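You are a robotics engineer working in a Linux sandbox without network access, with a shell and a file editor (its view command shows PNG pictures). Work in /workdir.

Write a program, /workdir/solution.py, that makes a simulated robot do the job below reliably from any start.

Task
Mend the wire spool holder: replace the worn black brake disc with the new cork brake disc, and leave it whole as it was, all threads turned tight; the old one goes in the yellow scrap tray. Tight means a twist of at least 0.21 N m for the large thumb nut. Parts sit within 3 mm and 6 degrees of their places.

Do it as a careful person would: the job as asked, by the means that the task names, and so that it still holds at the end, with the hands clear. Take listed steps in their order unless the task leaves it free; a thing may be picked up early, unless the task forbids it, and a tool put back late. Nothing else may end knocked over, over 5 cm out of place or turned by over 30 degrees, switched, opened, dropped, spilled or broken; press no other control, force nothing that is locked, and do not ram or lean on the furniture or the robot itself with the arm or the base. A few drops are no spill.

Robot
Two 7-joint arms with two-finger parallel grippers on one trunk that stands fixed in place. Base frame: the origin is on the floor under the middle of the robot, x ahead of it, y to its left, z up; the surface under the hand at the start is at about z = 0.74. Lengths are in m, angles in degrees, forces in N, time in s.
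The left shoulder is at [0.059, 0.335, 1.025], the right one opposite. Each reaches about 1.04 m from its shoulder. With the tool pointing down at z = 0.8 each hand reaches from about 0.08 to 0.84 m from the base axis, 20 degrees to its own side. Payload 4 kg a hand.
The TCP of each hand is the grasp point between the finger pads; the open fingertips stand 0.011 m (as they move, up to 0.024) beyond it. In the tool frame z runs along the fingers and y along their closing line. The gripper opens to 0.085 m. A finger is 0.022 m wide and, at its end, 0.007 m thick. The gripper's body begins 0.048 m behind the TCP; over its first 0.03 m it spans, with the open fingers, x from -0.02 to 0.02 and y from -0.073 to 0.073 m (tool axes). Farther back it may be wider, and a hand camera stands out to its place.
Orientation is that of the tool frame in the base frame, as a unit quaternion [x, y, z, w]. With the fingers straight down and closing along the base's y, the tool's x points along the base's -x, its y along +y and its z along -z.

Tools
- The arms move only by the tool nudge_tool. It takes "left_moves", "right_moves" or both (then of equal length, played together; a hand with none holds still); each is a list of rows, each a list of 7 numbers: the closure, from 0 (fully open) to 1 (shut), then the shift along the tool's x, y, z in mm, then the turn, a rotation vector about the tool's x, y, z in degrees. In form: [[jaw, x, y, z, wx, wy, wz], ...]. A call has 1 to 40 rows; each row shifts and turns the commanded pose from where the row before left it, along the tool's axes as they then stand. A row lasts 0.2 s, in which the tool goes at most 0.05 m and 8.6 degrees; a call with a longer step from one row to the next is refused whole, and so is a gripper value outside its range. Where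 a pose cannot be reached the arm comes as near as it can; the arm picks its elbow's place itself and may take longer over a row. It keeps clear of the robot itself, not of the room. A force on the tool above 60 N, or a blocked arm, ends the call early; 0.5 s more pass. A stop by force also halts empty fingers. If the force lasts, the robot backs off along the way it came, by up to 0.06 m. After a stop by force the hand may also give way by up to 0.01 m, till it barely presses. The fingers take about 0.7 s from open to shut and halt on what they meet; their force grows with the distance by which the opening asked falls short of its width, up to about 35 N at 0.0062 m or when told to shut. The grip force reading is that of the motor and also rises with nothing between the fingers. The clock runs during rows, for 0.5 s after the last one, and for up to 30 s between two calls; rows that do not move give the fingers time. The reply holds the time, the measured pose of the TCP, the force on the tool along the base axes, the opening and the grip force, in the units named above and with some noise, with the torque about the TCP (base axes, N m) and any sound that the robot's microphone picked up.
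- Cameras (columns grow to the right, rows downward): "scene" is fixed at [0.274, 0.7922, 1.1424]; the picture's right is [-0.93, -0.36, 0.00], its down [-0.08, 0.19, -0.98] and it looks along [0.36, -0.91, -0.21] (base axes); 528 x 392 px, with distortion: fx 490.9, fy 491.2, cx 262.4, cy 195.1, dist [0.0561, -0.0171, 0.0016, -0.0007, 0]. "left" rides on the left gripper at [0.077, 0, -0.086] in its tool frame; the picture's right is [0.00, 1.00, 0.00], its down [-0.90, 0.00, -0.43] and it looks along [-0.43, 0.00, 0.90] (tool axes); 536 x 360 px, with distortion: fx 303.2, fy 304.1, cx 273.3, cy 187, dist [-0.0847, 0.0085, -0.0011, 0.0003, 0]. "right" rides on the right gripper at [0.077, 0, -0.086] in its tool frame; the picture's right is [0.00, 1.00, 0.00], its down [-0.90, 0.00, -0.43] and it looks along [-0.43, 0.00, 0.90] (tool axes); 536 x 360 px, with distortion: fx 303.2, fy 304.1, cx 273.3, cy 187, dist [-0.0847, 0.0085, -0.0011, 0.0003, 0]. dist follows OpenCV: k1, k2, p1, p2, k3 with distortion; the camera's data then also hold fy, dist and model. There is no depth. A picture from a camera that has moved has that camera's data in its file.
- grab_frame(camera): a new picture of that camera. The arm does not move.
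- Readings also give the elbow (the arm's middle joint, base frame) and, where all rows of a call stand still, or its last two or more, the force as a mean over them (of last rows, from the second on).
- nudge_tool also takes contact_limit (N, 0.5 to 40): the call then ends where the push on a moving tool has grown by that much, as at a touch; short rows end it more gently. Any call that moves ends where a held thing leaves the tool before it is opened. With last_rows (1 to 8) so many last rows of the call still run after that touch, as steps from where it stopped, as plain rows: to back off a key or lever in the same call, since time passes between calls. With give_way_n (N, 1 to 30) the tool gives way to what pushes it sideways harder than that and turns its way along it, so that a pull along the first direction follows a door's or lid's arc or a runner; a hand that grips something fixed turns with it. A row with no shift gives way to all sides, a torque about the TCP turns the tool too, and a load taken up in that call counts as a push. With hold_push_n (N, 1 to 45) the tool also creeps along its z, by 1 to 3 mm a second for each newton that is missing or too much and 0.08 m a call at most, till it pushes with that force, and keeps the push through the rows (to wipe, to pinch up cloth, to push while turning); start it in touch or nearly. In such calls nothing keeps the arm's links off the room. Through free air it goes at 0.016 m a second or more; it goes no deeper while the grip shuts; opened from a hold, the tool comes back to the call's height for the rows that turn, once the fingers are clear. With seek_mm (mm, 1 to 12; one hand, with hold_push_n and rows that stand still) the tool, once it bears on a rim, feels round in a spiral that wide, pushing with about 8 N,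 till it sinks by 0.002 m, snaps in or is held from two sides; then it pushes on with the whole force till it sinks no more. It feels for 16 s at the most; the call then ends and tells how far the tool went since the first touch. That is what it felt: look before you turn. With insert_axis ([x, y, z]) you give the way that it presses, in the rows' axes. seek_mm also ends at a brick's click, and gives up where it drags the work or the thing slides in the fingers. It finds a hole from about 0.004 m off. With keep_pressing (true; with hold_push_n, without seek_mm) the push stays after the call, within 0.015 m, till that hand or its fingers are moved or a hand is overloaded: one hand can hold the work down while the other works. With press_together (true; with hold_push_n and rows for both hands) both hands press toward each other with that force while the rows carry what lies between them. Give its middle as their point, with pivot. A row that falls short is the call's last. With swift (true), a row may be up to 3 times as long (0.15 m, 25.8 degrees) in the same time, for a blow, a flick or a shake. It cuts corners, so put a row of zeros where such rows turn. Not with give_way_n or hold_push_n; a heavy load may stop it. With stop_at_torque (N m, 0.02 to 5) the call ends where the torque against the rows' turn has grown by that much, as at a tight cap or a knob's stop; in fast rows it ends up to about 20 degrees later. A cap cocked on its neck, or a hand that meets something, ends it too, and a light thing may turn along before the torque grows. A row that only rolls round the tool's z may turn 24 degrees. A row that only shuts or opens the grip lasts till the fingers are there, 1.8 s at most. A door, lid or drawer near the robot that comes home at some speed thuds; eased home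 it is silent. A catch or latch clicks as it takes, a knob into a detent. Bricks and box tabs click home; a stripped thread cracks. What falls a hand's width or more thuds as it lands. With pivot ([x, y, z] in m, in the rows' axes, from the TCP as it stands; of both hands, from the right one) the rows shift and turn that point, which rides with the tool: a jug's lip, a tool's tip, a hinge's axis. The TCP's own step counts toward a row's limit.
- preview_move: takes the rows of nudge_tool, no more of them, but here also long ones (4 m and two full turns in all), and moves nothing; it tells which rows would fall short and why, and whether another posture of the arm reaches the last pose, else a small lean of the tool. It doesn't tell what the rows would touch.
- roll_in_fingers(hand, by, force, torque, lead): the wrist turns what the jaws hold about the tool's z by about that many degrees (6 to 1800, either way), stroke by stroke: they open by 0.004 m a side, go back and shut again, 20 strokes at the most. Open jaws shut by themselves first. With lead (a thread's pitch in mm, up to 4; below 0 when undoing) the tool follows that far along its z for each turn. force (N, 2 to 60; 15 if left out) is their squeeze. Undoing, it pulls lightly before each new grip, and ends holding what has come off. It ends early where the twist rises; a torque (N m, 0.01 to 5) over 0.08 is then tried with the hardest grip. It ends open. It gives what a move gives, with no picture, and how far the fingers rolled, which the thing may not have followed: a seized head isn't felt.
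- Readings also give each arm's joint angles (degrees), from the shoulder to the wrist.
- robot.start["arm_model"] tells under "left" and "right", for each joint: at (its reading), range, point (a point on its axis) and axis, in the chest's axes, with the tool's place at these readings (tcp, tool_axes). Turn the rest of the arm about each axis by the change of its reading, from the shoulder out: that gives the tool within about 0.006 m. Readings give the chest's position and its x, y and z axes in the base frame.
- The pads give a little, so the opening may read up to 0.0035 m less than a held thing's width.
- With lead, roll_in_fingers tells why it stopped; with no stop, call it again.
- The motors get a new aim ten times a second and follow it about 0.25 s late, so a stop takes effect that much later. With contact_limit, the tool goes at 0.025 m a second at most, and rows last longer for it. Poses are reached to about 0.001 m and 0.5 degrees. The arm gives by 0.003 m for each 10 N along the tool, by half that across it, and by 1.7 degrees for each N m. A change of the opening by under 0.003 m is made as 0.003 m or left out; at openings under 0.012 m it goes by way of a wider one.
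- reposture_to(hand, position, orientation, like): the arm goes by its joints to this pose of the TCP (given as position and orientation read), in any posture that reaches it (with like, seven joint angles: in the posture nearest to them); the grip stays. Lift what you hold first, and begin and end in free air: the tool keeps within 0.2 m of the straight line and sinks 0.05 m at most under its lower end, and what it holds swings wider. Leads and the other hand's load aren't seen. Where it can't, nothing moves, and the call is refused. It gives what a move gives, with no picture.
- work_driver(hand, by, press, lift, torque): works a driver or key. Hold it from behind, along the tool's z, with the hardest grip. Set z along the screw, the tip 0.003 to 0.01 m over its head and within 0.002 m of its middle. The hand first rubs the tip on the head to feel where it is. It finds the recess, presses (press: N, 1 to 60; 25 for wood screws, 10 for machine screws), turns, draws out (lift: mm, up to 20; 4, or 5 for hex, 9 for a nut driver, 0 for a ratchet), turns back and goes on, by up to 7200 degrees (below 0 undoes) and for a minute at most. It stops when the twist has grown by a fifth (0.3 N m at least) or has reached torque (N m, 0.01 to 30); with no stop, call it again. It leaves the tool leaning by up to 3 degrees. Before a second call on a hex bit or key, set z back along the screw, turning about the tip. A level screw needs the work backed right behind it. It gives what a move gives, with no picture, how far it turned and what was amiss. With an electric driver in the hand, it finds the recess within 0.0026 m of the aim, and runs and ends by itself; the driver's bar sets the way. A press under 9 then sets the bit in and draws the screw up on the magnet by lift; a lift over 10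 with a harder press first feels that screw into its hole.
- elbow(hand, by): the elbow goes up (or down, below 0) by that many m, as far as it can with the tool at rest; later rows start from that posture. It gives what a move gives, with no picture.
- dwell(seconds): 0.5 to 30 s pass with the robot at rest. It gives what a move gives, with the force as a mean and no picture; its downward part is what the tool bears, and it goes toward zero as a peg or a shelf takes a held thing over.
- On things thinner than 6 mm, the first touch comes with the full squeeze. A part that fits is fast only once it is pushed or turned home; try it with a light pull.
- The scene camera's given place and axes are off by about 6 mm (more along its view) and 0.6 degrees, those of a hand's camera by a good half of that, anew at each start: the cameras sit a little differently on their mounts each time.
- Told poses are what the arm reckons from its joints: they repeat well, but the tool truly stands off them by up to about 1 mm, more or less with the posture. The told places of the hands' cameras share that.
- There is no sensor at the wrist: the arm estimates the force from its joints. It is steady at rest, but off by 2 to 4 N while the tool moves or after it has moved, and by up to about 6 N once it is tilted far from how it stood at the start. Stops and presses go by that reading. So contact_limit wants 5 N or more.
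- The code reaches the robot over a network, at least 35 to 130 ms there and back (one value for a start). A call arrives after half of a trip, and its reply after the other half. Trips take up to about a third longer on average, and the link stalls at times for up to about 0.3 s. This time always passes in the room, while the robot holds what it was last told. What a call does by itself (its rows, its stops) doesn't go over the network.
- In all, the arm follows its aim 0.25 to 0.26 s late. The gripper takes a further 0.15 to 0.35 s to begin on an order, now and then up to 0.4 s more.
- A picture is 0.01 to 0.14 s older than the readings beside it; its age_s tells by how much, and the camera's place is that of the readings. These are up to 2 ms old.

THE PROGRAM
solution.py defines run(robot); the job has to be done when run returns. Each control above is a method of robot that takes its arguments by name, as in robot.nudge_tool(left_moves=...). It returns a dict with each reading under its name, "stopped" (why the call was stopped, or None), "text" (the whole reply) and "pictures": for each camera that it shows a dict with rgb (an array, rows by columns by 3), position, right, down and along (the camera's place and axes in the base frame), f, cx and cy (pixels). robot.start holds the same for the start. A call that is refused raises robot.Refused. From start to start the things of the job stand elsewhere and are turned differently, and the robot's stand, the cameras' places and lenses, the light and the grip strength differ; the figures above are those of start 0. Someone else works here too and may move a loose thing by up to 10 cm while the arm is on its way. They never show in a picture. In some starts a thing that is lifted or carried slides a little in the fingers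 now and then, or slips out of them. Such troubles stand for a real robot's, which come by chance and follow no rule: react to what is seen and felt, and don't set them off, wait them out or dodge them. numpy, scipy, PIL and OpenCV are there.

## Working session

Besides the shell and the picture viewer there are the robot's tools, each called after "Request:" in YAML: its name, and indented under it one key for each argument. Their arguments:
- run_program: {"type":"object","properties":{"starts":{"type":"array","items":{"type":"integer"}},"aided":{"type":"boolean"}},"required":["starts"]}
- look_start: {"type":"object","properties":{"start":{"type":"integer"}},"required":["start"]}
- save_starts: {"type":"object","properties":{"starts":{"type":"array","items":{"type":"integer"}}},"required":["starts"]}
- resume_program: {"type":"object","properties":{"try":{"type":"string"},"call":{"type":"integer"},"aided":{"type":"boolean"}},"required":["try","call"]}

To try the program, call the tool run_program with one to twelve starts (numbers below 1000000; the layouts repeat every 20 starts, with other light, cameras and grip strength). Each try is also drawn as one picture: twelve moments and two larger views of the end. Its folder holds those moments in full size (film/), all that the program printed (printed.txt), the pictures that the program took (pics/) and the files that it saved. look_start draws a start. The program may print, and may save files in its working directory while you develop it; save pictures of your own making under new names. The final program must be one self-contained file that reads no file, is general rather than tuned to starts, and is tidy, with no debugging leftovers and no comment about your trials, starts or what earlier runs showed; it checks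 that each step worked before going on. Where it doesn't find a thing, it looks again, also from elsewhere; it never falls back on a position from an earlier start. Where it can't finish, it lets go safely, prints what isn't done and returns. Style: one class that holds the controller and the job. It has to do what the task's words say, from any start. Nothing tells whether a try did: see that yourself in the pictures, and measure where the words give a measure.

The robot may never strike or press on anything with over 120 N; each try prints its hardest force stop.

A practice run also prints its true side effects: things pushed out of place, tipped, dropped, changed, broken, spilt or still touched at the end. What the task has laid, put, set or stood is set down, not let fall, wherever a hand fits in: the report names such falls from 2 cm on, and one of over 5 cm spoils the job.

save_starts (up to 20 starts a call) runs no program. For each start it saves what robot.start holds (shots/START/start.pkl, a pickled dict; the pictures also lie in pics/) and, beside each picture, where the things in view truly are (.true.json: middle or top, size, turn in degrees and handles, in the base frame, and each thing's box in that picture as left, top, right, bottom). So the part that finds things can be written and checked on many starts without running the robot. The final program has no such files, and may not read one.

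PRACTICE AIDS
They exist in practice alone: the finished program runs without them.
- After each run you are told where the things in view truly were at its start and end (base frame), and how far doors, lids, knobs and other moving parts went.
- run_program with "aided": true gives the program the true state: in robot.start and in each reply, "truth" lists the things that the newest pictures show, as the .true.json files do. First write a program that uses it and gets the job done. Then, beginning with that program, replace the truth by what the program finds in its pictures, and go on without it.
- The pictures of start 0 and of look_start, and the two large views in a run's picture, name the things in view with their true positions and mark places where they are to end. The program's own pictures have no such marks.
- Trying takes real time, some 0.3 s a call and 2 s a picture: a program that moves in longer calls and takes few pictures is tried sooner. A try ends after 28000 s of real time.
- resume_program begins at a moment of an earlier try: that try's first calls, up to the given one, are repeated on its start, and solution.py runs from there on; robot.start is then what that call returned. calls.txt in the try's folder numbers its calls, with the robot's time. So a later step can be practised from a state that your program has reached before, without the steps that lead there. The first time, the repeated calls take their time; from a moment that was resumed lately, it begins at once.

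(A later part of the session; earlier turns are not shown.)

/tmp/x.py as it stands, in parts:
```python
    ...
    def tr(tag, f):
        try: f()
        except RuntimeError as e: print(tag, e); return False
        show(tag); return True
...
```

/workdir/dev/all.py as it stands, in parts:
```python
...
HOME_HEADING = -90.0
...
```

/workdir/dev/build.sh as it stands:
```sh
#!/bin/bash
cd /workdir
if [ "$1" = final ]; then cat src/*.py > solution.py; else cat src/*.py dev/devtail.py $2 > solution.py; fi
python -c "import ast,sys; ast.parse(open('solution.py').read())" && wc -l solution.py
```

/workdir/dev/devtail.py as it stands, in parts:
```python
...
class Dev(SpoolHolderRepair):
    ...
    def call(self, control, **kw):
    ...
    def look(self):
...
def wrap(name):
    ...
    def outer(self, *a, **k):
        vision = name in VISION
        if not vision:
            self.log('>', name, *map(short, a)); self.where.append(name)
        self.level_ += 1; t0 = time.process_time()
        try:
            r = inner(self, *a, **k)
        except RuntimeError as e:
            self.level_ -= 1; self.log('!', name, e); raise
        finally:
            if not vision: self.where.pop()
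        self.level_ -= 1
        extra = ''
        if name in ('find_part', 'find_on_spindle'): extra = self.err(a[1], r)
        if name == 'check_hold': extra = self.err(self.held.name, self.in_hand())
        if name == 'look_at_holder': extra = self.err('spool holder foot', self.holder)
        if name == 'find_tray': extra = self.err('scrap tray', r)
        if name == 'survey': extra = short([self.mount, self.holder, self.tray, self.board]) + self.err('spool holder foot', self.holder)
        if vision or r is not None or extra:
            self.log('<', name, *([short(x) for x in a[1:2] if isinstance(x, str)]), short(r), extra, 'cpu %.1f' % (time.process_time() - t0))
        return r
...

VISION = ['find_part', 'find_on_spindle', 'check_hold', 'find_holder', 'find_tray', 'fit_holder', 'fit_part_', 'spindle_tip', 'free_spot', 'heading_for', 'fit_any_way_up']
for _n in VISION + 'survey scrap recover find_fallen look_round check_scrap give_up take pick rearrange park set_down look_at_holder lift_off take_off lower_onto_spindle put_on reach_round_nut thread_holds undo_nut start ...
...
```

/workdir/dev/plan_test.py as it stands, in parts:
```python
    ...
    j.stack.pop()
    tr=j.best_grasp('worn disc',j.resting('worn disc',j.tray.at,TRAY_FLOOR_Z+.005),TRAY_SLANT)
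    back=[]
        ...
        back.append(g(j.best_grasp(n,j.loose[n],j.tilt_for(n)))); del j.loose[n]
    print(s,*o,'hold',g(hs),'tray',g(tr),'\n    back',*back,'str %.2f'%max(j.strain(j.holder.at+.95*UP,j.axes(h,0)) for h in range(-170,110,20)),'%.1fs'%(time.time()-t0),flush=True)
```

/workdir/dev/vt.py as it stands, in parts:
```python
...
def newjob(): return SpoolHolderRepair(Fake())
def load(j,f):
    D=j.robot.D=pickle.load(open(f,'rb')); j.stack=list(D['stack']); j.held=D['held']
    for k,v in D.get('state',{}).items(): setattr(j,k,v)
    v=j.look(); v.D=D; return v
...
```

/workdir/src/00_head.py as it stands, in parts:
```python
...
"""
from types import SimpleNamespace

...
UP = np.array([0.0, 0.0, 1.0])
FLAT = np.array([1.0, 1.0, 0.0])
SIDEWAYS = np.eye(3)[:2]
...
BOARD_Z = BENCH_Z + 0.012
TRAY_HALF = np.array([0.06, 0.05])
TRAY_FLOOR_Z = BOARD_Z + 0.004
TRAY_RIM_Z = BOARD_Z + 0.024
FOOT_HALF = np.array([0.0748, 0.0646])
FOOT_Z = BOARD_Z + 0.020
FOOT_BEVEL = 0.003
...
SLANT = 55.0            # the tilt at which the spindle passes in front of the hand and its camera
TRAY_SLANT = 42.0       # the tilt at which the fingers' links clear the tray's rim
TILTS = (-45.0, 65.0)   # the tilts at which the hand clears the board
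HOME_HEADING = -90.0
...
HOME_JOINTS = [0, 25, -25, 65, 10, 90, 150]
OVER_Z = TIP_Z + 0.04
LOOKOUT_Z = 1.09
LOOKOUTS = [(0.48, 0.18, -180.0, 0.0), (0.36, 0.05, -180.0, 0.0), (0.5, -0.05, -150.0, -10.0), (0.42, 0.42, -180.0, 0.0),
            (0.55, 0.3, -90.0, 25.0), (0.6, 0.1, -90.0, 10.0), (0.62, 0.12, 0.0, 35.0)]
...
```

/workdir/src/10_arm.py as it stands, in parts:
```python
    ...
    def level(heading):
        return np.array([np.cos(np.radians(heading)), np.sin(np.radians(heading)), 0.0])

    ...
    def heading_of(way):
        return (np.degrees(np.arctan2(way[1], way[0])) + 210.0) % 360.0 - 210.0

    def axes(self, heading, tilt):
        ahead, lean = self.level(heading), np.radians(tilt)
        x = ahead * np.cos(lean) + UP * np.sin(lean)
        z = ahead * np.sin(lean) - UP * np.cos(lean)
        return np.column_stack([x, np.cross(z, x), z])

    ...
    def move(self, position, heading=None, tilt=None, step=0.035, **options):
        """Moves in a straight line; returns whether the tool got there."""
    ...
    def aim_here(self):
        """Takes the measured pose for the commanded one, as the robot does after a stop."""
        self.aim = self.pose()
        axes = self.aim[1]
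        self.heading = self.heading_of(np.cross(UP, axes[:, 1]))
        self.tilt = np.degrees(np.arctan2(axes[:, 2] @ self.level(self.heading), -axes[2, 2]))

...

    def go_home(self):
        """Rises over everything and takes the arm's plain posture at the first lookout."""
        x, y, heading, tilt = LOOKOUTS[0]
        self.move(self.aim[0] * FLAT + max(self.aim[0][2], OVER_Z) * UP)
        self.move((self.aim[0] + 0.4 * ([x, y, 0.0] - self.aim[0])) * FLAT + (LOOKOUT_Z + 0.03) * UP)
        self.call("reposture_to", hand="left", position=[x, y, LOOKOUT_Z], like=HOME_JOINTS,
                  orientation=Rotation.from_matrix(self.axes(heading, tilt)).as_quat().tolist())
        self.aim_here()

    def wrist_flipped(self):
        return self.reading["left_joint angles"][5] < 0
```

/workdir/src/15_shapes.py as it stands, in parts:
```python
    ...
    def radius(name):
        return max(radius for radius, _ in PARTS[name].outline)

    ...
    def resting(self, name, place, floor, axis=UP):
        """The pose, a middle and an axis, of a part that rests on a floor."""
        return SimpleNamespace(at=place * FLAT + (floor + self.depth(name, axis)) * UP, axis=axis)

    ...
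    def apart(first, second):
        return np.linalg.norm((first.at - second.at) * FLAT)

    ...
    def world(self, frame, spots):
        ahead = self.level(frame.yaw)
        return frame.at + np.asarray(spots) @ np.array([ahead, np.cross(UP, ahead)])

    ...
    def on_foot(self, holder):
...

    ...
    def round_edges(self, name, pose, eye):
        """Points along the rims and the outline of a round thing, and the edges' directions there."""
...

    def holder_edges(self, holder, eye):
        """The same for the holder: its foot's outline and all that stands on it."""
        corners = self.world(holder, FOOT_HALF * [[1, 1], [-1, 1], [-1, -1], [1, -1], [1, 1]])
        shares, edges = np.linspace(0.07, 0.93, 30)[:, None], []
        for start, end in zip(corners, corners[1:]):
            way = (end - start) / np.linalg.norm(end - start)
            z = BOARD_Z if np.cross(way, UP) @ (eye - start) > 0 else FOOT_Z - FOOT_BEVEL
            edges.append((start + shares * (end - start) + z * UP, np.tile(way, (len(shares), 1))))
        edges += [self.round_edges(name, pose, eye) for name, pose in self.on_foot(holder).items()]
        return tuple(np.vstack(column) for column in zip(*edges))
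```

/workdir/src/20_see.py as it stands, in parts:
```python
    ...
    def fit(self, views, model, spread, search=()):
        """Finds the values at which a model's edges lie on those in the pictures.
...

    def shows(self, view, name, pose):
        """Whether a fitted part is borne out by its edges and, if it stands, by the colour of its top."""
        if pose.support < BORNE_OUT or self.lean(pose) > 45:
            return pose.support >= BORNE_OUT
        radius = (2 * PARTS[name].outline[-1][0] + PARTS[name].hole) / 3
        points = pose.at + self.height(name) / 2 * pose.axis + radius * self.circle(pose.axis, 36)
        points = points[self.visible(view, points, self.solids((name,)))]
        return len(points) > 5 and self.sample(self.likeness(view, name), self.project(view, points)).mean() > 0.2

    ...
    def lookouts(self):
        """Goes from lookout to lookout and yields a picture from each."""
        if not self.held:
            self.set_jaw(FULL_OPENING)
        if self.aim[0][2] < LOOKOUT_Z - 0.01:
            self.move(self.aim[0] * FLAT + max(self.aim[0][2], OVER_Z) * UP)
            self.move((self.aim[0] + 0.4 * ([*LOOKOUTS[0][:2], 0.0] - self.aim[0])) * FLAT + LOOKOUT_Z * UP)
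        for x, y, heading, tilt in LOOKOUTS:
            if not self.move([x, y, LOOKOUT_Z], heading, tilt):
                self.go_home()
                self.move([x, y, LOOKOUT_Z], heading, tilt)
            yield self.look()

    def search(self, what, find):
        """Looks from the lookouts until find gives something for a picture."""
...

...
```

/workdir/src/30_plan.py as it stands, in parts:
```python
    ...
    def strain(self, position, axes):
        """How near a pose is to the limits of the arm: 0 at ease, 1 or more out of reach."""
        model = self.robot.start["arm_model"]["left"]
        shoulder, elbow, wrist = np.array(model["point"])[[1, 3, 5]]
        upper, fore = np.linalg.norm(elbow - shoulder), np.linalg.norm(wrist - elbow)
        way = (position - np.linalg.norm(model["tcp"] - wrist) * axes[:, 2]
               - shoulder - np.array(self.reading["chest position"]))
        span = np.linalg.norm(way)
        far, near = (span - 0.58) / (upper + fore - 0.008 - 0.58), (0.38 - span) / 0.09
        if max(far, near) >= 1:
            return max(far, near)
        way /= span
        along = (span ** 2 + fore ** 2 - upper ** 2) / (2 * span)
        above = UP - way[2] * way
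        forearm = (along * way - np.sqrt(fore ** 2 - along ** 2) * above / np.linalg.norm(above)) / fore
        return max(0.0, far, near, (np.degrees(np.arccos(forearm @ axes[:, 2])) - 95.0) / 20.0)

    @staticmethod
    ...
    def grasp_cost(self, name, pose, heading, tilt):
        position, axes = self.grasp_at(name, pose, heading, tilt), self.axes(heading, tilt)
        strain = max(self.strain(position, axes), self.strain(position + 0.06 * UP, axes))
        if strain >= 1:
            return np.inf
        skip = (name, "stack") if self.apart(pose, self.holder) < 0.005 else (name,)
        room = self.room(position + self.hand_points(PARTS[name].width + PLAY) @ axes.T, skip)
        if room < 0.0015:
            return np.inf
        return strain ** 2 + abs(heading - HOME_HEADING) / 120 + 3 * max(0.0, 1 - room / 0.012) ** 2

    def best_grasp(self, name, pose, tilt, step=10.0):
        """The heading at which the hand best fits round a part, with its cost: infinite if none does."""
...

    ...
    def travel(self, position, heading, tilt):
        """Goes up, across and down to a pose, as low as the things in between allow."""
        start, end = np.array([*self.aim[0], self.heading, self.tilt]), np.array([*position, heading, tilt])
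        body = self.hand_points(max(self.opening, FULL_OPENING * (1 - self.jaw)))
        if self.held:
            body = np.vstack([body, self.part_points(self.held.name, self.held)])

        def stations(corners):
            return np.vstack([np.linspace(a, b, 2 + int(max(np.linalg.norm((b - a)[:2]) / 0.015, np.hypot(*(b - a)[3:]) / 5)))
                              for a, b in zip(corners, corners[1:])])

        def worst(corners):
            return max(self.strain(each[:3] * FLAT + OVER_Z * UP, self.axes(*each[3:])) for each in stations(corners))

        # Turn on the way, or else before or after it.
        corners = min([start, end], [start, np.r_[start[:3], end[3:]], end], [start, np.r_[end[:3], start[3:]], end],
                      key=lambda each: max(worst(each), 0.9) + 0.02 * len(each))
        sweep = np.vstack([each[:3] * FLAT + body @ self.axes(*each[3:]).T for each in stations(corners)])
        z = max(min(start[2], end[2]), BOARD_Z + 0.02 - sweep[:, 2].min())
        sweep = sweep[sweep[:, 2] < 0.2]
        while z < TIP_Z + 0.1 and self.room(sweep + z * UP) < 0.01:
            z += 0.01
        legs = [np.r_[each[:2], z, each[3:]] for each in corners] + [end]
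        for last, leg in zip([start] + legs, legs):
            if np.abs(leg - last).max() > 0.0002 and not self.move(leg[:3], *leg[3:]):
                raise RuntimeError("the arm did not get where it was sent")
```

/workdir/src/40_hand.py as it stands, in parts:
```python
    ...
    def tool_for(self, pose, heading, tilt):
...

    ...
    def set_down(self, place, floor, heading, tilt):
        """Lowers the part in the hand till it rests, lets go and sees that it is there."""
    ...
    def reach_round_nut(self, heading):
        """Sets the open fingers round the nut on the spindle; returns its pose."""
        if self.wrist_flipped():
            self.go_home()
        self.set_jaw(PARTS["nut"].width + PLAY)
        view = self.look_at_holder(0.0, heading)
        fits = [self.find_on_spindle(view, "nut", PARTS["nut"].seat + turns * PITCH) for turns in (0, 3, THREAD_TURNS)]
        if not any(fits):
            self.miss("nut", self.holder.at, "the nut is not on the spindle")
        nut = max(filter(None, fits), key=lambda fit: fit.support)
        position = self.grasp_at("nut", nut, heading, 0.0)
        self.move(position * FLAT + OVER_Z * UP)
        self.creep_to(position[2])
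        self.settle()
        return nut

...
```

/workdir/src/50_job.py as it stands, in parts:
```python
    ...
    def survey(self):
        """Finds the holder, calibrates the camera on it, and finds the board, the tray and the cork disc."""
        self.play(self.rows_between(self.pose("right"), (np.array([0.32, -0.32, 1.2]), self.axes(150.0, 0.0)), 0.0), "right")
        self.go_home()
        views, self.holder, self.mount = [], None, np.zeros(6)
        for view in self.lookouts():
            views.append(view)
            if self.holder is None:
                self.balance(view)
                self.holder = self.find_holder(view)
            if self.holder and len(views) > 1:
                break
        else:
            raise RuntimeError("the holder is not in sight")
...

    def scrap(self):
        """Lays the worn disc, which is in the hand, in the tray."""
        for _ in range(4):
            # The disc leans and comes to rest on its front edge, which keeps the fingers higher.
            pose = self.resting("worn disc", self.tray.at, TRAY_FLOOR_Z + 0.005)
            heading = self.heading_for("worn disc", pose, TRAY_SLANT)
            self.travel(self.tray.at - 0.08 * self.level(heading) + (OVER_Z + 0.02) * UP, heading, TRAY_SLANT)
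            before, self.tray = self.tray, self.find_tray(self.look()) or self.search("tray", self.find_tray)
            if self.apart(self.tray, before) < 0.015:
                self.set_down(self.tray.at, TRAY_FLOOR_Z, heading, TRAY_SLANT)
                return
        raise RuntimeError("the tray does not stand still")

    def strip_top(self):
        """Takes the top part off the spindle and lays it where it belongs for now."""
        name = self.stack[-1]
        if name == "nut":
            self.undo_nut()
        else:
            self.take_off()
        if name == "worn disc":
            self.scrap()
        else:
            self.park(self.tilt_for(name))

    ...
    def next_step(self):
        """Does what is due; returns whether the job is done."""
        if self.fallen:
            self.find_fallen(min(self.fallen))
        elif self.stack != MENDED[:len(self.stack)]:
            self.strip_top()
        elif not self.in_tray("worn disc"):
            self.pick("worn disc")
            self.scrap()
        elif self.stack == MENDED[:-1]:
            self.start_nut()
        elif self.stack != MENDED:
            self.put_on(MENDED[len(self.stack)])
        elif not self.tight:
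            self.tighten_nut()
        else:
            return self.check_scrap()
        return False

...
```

```bash
cd /workdir; cp -r src /tmp/src_v1; python - <<'EOF'
def sub(p,a,b,n=1):
    s=open(p).read(); assert s.count(a)>=1,(p,a); assert n==0 or s.count(a)==n,(p,a,s.count(a)); open(p,'w').write(s.replace(a,b))
# head
sub('src/00_head.py','''TRAY_SLANT = 42.0       # the tilt at which the fingers' links clear the tray's rim
''','''TRAY_TILTS = (42.0, 35.0, 28.0)     # the tilts at which the fingers' links clear the tray's rim
''')
sub('src/00_head.py','(0.42, 0.42, -180.0, 0.0)','(0.48, 0.45, -150.0, 0.0)')
# arm
s=open('src/10_arm.py').read()
s=s[:s.index('    def go_home(self):')]+'''    def raise_elbow(self):
        """Keeps the elbow high, where it is clear of the bench and leaves the wrist its whole range."""
        if abs(self.reading["left_joint angles"][2]) > 25.0:
            self.call("elbow", hand="left", by=0.3)

    def tangled(self):
        """Whether the shoulder or the wrist has turned over, which leaves its joints little range."""
        joints = self.reading["left_joint angles"]
        return min(joints[1], joints[5]) < 0 or max(abs(joints[0]), abs(joints[4])) > 110.0

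    def go_home(self):
        """Rises over everything and goes to the first lookout, with an empty hand in the arm's plain posture."""
        x, y, heading, tilt = LOOKOUTS[0]
        if self.aim[0][2] < LOOKOUT_Z - 0.03:
            self.move(self.aim[0] * FLAT + max(self.aim[0][2], OVER_Z + 0.01) * UP)
            self.move([x, y, max(self.aim[0][2], OVER_Z + 0.01)], heading, tilt)
            self.move([x, y, LOOKOUT_Z])
        if not self.held:
            with suppress(RuntimeError):
                self.call("reposture_to", hand="left", position=[x, y, LOOKOUT_Z], like=HOME_JOINTS,
                          orientation=Rotation.from_matrix(self.axes(heading, tilt)).as_quat().tolist())
            self.aim_here()
        self.move([x, y, LOOKOUT_Z], heading, tilt)
'''
open('src/10_arm.py','w').write(s)
sub('src/00_head.py','from types import','from contextlib import suppress\nfrom types import')
# shapes
s=open('src/15_shapes.py').read()
s=s[:s.index('    def holder_edges')]+'''    def box_edges(self, frame, half, top, eye):
        """The same for the outline of a flat box on the board."""
        corners = self.world(frame, half * [[1, 1], [-1, 1], [-1, -1], [1, -1], [1, 1]])
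        shares, points, ways = np.linspace(0.07, 0.93, 30)[:, None], [], []
        for start, end in zip(corners, corners[1:]):
            way = (end - start) / np.linalg.norm(end - start)
            z = BOARD_Z if np.cross(way, UP) @ (eye - start) > 0 else top
            points.append(start + shares * (end - start) + z * UP)
            ways.append(np.tile(way, (len(shares), 1)))
        return np.vstack(points), np.vstack(ways)

    def holder_edges(self, holder, eye):
        """The same for the holder: its foot and all that stands on it."""
        edges = [self.box_edges(holder, FOOT_HALF, FOOT_Z - FOOT_BEVEL, eye)]
        edges += [self.round_edges(name, pose, eye) for name, pose in self.on_foot(holder).items()]
        return tuple(np.vstack(column) for column in zip(*edges))
'''
open('src/15_shapes.py','w').write(s)
# see
sub('src/20_see.py','''    def shows(self, view''','''    def fit_tray(self, view, tray):
        """Fits the tray near a place; returns None unless the picture bears it out."""
        solids = self.solids()

        def posed(values):
            return SimpleNamespace(at=tray.at + values[:2] @ SIDEWAYS, yaw=tray.yaw + values[2])

        def model(values, eye):
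            return *self.box_edges(posed(values), TRAY_HALF, TRAY_RIM_Z - 0.001, eye), solids, self.mount

        values, support = self.fit([view], model, [0.005, 0.005, 3.0], (0.012, 0.012, 5.0))
        print('TRAYFIT', values, support)
        return posed(values) if support > 0.6 else None

    def shows(self, view''')
sub('src/20_see.py','''        if self.aim[0][2] < LOOKOUT_Z - 0.01:
            self.move(self.aim[0] * FLAT + max(self.aim[0][2], OVER_Z) * UP)
            self.move((self.aim[0] + 0.4 * ([*LOOKOUTS[0][:2], 0.0] - self.aim[0])) * FLAT + LOOKOUT_Z * UP)
        for x, y, heading, tilt in LOOKOUTS:
''','''        self.go_home()
        for x, y, heading, tilt in LOOKOUTS:
''')
# plan
sub('src/30_plan.py','''        return max(0.0, far, near, (np.degrees(np.arccos(forearm @ axes[:, 2])) - 95.0) / 20.0)
''','''        upper_arm = span * way - fore * forearm
        lean = np.degrees(np.arctan2(upper_arm @ self.level(self.heading_of(way)), upper_arm[2]))
        bend = np.degrees(np.arccos(np.clip(forearm @ axes[:, 2], -1.0, 1.0)))
        # The shoulder may turn over where the upper arm stands upright, and the wrist where it is straight.
        return max(0.0, far, near, (bend - 95.0) / 20.0, min((15.0 - lean) / 13.0, 0.95), min((40.0 - bend) / 30.0, 0.95))
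''')
sub('src/30_plan.py','''        for last, leg in zip([start] + legs, legs):
            if np.abs(leg - last).max() > 0.0002 and not self.move(leg[:3], *leg[3:]):
                raise RuntimeError("the arm did not get where it was sent")
''','''        for last, leg in zip([start] + legs, legs):
            if np.abs(leg - last).max() > 0.0002 and not self.move(leg[:3], *leg[3:]):
                raise RuntimeError("the arm did not get where it was sent")
            if np.linalg.norm((leg - last)[:2]) > 0.02 or np.abs(leg - last)[3:].max() > 10.0:
                self.raise_elbow()
''')
# hand
sub('src/40_hand.py','''        if self.wrist_flipped():
            self.go_home()
''','',2)
# job
sub('src/50_job.py','''        self.go_home()
        views, self.holder''','''        views, self.holder''')
s=open('src/50_job.py').read()
a=s.index('    def scrap(self):'); b=s.index('    def strip_top')
s=s[:a]+'''    def scrap(self):
        """Lays the worn disc, which is in the hand, in the tray. It leans, and comes to rest on its front edge."""
        def plan(tilt):
            rise = self.radius("worn disc") * np.sin(np.radians(SLANT - tilt))
            return self.best_grasp("worn disc", self.resting("worn disc", self.tray.at, TRAY_FLOOR_Z + rise), tilt)

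        for _ in range(4):
            grasp = min(map(plan, TRAY_TILTS), key=lambda each: each.cost - each.tilt / 30)
            if np.isinf(grasp.cost):
                raise RuntimeError("the hand does not fit into the tray")
            over = self.resting("worn disc", self.tray.at, TRAY_FLOOR_Z + 0.07)
            self.travel(self.tool_for(over, grasp.heading, grasp.tilt), grasp.heading, grasp.tilt)
            before, self.tray = self.tray, self.fit_tray(self.look(), self.tray) or self.search("tray", self.find_tray)
            if self.apart(self.tray, before) < 0.012:
                self.set_down(self.tray.at, TRAY_FLOOR_Z, grasp.heading, grasp.tilt)
                return
        raise RuntimeError("the tray does not stand still")

'''+s[b:]
s=s.replace('''        """Does what is due; returns whether the job is done."""
''','''        """Does what is due; returns whether the job is done."""
        if self.tangled():
            self.go_home()
''')
open('src/50_job.py','w').write(s)
sub('dev/plan_test.py','''    tr=j.best_grasp('worn disc',j.resting('worn disc',j.tray.at,TRAY_FLOOR_Z+.005),TRAY_SLANT)''','''    tr=min([j.best_grasp('worn disc',j.resting('worn disc',j.tray.at,TRAY_FLOOR_Z+.025*np.sin(np.radians(55-t))),t) for t in TRAY_TILTS],key=lambda e:e.cost-e.tilt/30)''')
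sub('dev/plan_test.py',"'tray',g(tr)","'tray',g(tr),tr.tilt")
sub('dev/devtail.py',"'find_tray', 'fit_holder'","'find_tray', 'fit_tray', 'fit_holder'")
sub('dev/devtail.py',"if name == 'find_tray':","if name in ('find_tray', 'fit_tray'):")
EOF
(python dev/plan_test.py $(seq 0 9) > /tmp/a.txt & python dev/plan_test.py $(seq 10 19) > /tmp/b.txt; wait); cat /tmp/a.txt /tmp/b.txt | sed 's/(-90\/0.0)//g'
cat > /tmp/t.py <<'EOF'
import sys
sys.path.insert(0,'/workdir/dev')
from vt import *
rng=np.random.default_rng(0)
for f in ['28/p029_scrap','28/p031_set_down','34/p032_scrap','34/p035_set_down','36/p029_scrap','36/p031_set_down']:
    j=newjob(); v=load(j,f'/workdir/runs/013_start{f}.pkl'); t=v.D['truth']['scrap tray']; print(f,t)
    for d in (0,.008,.02,.03,.05,.08):
        a=rng.uniform(0,360)
        print('  ',d,end=' ')
        r=j.fit_tray(v,SimpleNamespace(at=j.tray.at+d*j.level(a),yaw=j.tray.yaw))
        if r: print('         ->',(r.at-t['top'])[:2]*1000,r.yaw)
EOF
python /tmp/t.py
```

```text
0 nut [ 0. 15.] -90 spring [-7. 12.] -90 collar [14. -2.] -90 spool [ 0. 24.] -90 plate [12. 17.] -90 hold -90/0.0 tray 0/0.8 42.0 
    back -80/0.1 -80/0.1 -90/0.0 -80/0.1 -90/0.0 -90/0.0 str 0.01 1.9s
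1 nut [ 8. 13.] -90 spring [13. -4.] -90 collar [-9. 13.] -90 spool [ 6. 22.] -90 plate [ -9. -33.] -90 hold -90/0.0 tray 0/0.8 42.0 
    back -90/0.0 -90/0.0 -90/0.0 -90/0.0 -90/0.0 -90/0.0 str 0.00 1.6s
2 nut [ 3. 14.] -90 spring [13. -5.] -90 collar [13. 12.] -90 spool [ 6. 24.] -90 plate [-4. 29.] -90 hold -90/0.0 tray -100/0.8 42.0 
    back -90/0.0 -90/0.0 -90/0.0 -80/0.1 -90/0.1 -90/0.0 str 0.14 1.9s
3 nut(-90/0.1) [-11.  -9.] -90 spring [11.  8.] -90 collar [-1. 15.] -90 spool [ 8. 17.] -90 plate [-1. 25.] -90 hold -90/0.0 tray -90/0.4 42.0 
    back -90/0.0 -90/0.0 -90/0.0 -90/0.0 -90/0.0 -90/0.0 str 0.16 1.4s
4 nut(-90/0.4) [-12.  -5.] -90 spring [-8. 11.] -90 collar [ 9. 11.] -90 spool [-12.  19.] -90 plate [-5. 28.] -90 hold -90/0.0 tray -90/0.3 42.0 
    back -90/0.0 -90/0.0 -90/0.0 -80/0.1 -90/0.0 -90/0.0 str 0.53 1.5s
5 nut [ 9. 14.] -90 spring [12.  7.] -90 collar [-7. 14.] -90 spool [-10.  24.] -90 plate [ 9. 26.] -90 hold -90/0.0 tray -90/0.5 42.0 
    back -90/0.0 -90/0.0 -90/0.0 -90/0.0 -90/0.0 -90/0.0 str 0.00 1.8s
6 nut(-90/0.1) [ -9. -11.] -90 spring [ 6. 13.] -90 collar [13. -6.] -90 spool [13. 18.] -60 plate [ 1. 25.] -90 hold -90/0.0 tray -90/0.4 35.0 
    back -90/0.0 -90/0.0 -70/0.2 -80/0.1 -90/0.0 -90/0.0 str 0.27 2.1s
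7 nut(-90/0.4) [-12.  -4.] -90 spring(-80/0.1) [-10.  12.] -90 collar(-80/0.1) [-17. -12.] -90 spool(-80/0.1) [-0. 17.] -60 plate(-80/0.1) [-17.  17.] -90 hold -80/0.1 tray -90/0.4 42.0 
    back -90/0.0 -90/0.0 -70/0.2 -90/0.0 -90/0.0 -90/0.0 str 0.59 1.9s
8 nut(-90/0.8) [-4. 15.] -90 spring [ 4. 17.] -90 collar [13. 10.] -60 spool [-4. 25.] -90 plate [13. 20.] -60 hold -90/0.0 tray 0/0.8 42.0 
    back -90/2.5 -60/0.3 -90/0.0 -60/0.3 -80/0.1 -90/0.0 str 0.83 2.0s
9 nut [13. -1.] -90 spring [ 1. 14.] -90 collar [13. 11.] -90 spool [ 8. 21.] -90 plate [-9. 16.] -90 hold -90/0.0 tray -90/0.4 35.0 
    back -90/0.0 -100/0.1 -90/0.0 -90/0.0 -90/0.0 -90/0.0 str 0.00 1.5s
10 nut(-90/0.1) [-12.  -8.] -90 spring [-9.  9.] -90 collar [-12. -17.] -90 spool [10. 14.] -60 plate [ 5. 23.] -60 hold -90/0.0 tray -90/0.4 28.0 
    back -90/0.0 -70/0.2 -70/0.2 -90/0.0 -90/0.0 -90/0.0 str 0.25 2.1s
11 nut(-90/0.7) [-4. 14.] -90 spring [ -9. -13.] -90 collar [ 0. 21.] -90 spool [-7. 28.] -90 plate [10. 26.] -60 hold -90/0.0 tray -90/0.7 42.0 
    back -70/0.2 -70/0.2 -90/0.0 -90/0.0 -90/0.0 -90/0.0 str 0.76 2.0s
12 nut [ 8. 12.] -90 spring [13. -5.] -90 collar [-4. 17.] -90 spool [-7. 26.] -90 plate [ -7. -31.] -90 hold -90/0.0 tray 0/0.8 42.0 
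    back -90/0.0 -90/0.0 -90/0.0 -90/0.0 -90/0.0 -90/0.0 str 0.00 1.6s
13 nut(-90/0.6) [-12.  -5.] -90 spring [-7. 12.] -90 collar [-0. 17.] -90 spool [-12.  19.] -90 plate [ 9. 14.] -60 hold -90/0.0 tray -90/0.5 35.0 
    back -80/0.1 -60/0.3 -90/0.0 -80/0.1 -90/0.0 -90/0.0 str 0.71 1.6s
14 nut [ 0. 15.] -90 spring [-2. 23.] -90 collar [ -5. -16.] -60 spool [ -5. -25.] -90 plate [  5. -21.] -60 hold -90/0.0 tray -50/0.8 42.0 
    back -70/0.2 -60/0.3 -90/0.0 -60/0.3 -90/0.0 -90/0.0 str 0.14 3.4s
15 nut(-90/0.6) [-3. 15.] -90 spring [ -8. -19.] -90 collar [ 6. 15.] -60 spool [-6. 24.] -90 plate [ 6. 24.] -60 hold -90/0.0 tray 0/0.8 42.0 
    back -60/0.6 -70/0.2 -90/0.0 -80/0.2 -90/0.0 -90/0.0 str 0.68 2.3s
16 nut [ 3. 16.] -90 spring [-5. 14.] -90 collar [-12.  11.] -90 spool [-9. 21.] -90 plate [ 0. 26.] -90 hold -90/0.0 tray -90/0.4 42.0 
    back -100/0.4 -90/0.0 -90/0.0 -90/0.0 -90/0.0 -90/0.0 str 0.00 1.6s
17 nut [ 9. 14.] -90 spring [-7. 12.] -90 collar [-12.  19.] -90 spool [ 7. 24.] -90 plate [-10.  29.] -90 hold -90/0.0 tray -90/0.4 42.0 
    back -90/0.0 -90/0.0 -90/0.0 -90/0.0 -90/0.0 -90/0.0 str 0.00 1.8s
18 nut [ 2. 15.] -90 spring [12.  5.] -90 collar [14. -2.] -90 spool [12. 15.] -90 plate [ 7. 25.] -90 hold -90/0.0 tray -90/0.4 35.0 
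    back -90/0.0 -90/0.0 -90/0.1 -80/0.1 -90/0.0 -90/0.0 str 0.03 1.6s
19 nut [11. -8.] -90 spring [14. -0.] -90 collar [11. 12.] -90 spool [11. 21.] -90 plate [-5. 26.] -90 hold -90/0.0 tray -90/0.4 35.0 
    back -90/0.0 -90/0.0 -90/0.0 -90/0.0 -90/0.0 -90/0.0 str 0.00 1.5s
28/p029_scrap {'name': 'scrap tray', 'top': [0.686, -0.134, 0.756], 'size': [0.114, 0.094], 'yaw': -89.0}
   0 TRAYFIT [ 0.   -0.   -1.53] 0.9047619047619048
         -> [-4.    1.17] -88.8013982553245
   0.008 TRAYFIT [ 0.   -0.01 -1.53] 0.9047619047619048
         -> [-4.    1.19] -88.80300626667058
   0.02 TRAYFIT [-0.01 -0.01 -1.48] 0.5340909090909091
   0.03 TRAYFIT [-0.01 -0.01 -1.43] 0.4479166666666667
   0.05 TRAYFIT [-0.02  0.   -1.25] 0.2261904761904762
   0.08 TRAYFIT [0. 0. 0.] 0.0
28/p031_set_down {'name': 'scrap tray', 'top': [0.686, -0.134, 0.756], 'size': [0.114, 0.094], 'yaw': -89.0}
   0 TRAYFIT [ 0.   -0.    1.19] 0.8703703703703703
         -> [-3.38  0.53] -88.81298431592928
   0.008 TRAYFIT [0.   0.01 1.19] 0.8703703703703703
         -> [-3.38  0.51] -88.80809206636786
   0.02 TRAYFIT [0.01 0.01 0.63] 0.7222222222222222
         -> [-12.76   2.97] -89.36582121357014
   0.03 TRAYFIT [0.   0.01 1.04] 0.25675675675675674
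   0.05 TRAYFIT [-0.02  0.01  1.23] 0.379746835443038
   0.08 TRAYFIT [0.01 0.   1.27] 0.27927927927927926
34/p032_scrap {'name': 'scrap tray', 'top': [0.765, 0.115, 0.756], 'size': [0.114, 0.094], 'yaw': -50.0}
   0 TRAYFIT [ 0.   -0.    1.38] 0.8620689655172413
         -> [1.38 1.31] -49.958448565056365
   0.008 TRAYFIT [-0.   -0.    1.58] 0.8505747126436781
         -> [1.44 1.23] -49.76469074655889
   0.02 TRAYFIT [0.   0.01 1.3 ] 0.5747126436781609
   0.03 TRAYFIT [-0.01 -0.01  1.35] 0.6533333333333333
         -> [-0.89 15.21] -49.990699281903545
   0.05 TRAYFIT [-0.    0.01  1.65] 0.42105263157894735
   0.08 TRAYFIT [-0.01 -0.01 -1.71] 0.15873015873015872
34/p035_set_down {'name': 'scrap tray', 'top': [0.765, 0.115, 0.756], 'size': [0.114, 0.094], 'yaw': -50.0}
   0 TRAYFIT [ 0.    0.   -0.23] 0.9761904761904762
         -> [0.8  2.09] -49.99187861145044
   0.008 TRAYFIT [ 0.01 -0.   -0.27] 0.9761904761904762
         -> [0.8  2.14] -50.03310348927744
   0.02 TRAYFIT [-0.01  0.   -0.28] 0.6511627906976745
         -> [5.45 5.98] -50.04451605116512
   0.03 TRAYFIT [-0.01 -0.01 -0.29] 0.6296296296296297
         -> [8.46 8.5 ] -50.057266128052945
   0.05 TRAYFIT [-0.    0.01  1.4 ] 0.03278688524590164
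   0.08 TRAYFIT [-0.01 -0.01 -0.43] 0.12
36/p029_scrap {'name': 'scrap tray', 'top': [0.439, -0.1, 0.756], 'size': [0.114, 0.094], 'yaw': -90.0}
   0 TRAYFIT [-0.   -0.    0.36] 0.8202247191011236
         -> [-1.11  4.78] -89.63811385176156
   0.008 TRAYFIT [ 0.   -0.01  0.38] 0.8202247191011236
         -> [-1.12  4.8 ] -89.61947267312097
   0.02 TRAYFIT [-0.01 -0.    0.05] 0.5824175824175825
   0.03 TRAYFIT [-0.01  0.    0.02] 0.3291139240506329
   0.05 TRAYFIT [0.01 0.   0.46] 0.2553191489361702
   0.08 TRAYFIT [-0.    0.01  1.18] 0.0
36/p031_set_down {'name': 'scrap tray', 'top': [0.439, -0.1, 0.756], 'size': [0.114, 0.094], 'yaw': -90.0}
   0 TRAYFIT [-0.   -0.    0.29] 0.9545454545454546
         -> [-0.56  4.85] -89.7118528405779
   0.008 TRAYFIT [ 0.01 -0.01  0.31] 0.9545454545454546
         -> [-0.66  4.86] -89.68536712162391
   0.02 TRAYFIT [-0.01 -0.01  0.13] 0.8
         -> [-0.27 12.63] -89.87213601955891
   0.03 TRAYFIT [0.   0.01 1.02] 0.3815789473684211
   0.05 TRAYFIT [0.01 0.01 0.13] 0.3333333333333333
   0.08 TRAYFIT [0. 0. 0.] 0.0
```

```bash
cd /workdir; cat > dev/ed.py <<'EOF'
def sub(p,a,b,n=1):
    p='/workdir/'+p
    s=open(p).read(); assert s.count(a)>=1,(p,a); assert n==0 or s.count(a)==n,(p,a,s.count(a)); open(p,'w').write(s.replace(a,b))
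def between(p,a,b,new):
    p='/workdir/'+p
    s=open(p).read(); i=s.index(a); k=s.index(b,i) if b else len(s); open(p,'w').write(s[:i]+new+s[k:])
EOF
python - <<'EOF'
import sys; sys.path.insert(0,'/workdir/dev')
from ed import *
sub('src/20_see.py',"        print('TRAYFIT', values, support)\n",'')
sub('src/20_see.py',"support > 0.6 else None","support > 0.72 else None")
sub('src/30_plan.py',"        return strain ** 2 + abs(heading - HOME_HEADING) / 120 + 3","        turn = abs(heading - HOME_HEADING) / 100\n        return strain ** 2 + turn * (0.6 + turn) + 3")
sub('src/50_job.py',"before) < 0.012","before) < 0.008")
EOF
(python dev/plan_test.py $(seq 0 9) > /tmp/a.txt & python dev/plan_test.py $(seq 10 19) > /tmp/b.txt; wait); cat /tmp/a.txt /tmp/b.txt | grep -o "tray.*\|back.*str" | tr '\n' ' ' | sed 's/ str /\n/g'; dev/build.sh dev
```

```text
tray -70/0.7 28.0  back -80/0.1 -80/0.1 -90/0.0 -80/0.1 -90/0.0 -90/0.0
tray -120/0.9 42.0  back -90/0.0 -90/0.0 -90/0.0 -90/0.0 -90/0.0 -90/0.0
tray -100/0.8 42.0  back -90/0.0 -90/0.0 -90/0.0 -80/0.1 -80/0.1 -90/0.0
tray -90/0.4 42.0  back -90/0.0 -90/0.0 -90/0.0 -90/0.0 -90/0.0 -90/0.0
tray -90/0.3 42.0  back -90/0.0 -90/0.0 -90/0.0 -80/0.1 -90/0.0 -90/0.0
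tray -90/0.5 42.0  back -90/0.0 -90/0.0 -90/0.0 -90/0.0 -90/0.0 -90/0.0
tray -90/0.4 35.0  back -90/0.0 -90/0.0 -70/0.2 -80/0.1 -90/0.0 -90/0.0
tray -90/0.4 42.0  back -90/0.0 -90/0.0 -70/0.2 -90/0.0 -90/0.0 -90/0.0
tray -10/1.3 42.0  back -90/2.5 -60/0.3 -90/0.0 -60/0.3 -80/0.1 -90/0.0
tray -90/0.4 35.0  back -90/0.0 -100/0.1 -90/0.0 -90/0.0 -90/0.0 -90/0.0
tray -90/0.4 28.0  back -90/0.0 -70/0.2 -70/0.2 -90/0.0 -90/0.0 -90/0.0
tray -90/0.7 42.0  back -70/0.2 -70/0.2 -90/0.0 -90/0.0 -90/0.0 -90/0.0
tray -110/0.8 35.0  back -90/0.0 -90/0.0 -90/0.0 -90/0.0 -90/0.0 -90/0.0
tray -90/0.5 35.0  back -80/0.1 -70/0.3 -90/0.0 -80/0.1 -90/0.0 -90/0.0
tray -50/0.9 42.0  back -70/0.2 -60/0.3 -90/0.0 -60/0.3 -90/0.0 -90/0.0
tray -70/0.8 42.0  back -70/0.7 -70/0.2 -90/0.0 -80/0.1 -90/0.0 -90/0.0
tray -90/0.4 42.0  back -100/0.4 -90/0.0 -90/0.0 -90/0.0 -90/0.0 -90/0.0
tray -90/0.4 42.0  back -90/0.0 -90/0.0 -90/0.0 -90/0.0 -90/0.0 -90/0.0
tray -90/0.4 35.0  back -90/0.0 -90/0.0 -80/0.1 -80/0.1 -90/0.0 -90/0.0
tray -90/0.4 35.0  back -90/0.0 -90/0.0 -90/0.0 -90/0.0 -90/0.0 -90/0.0
1477 solution.py
```

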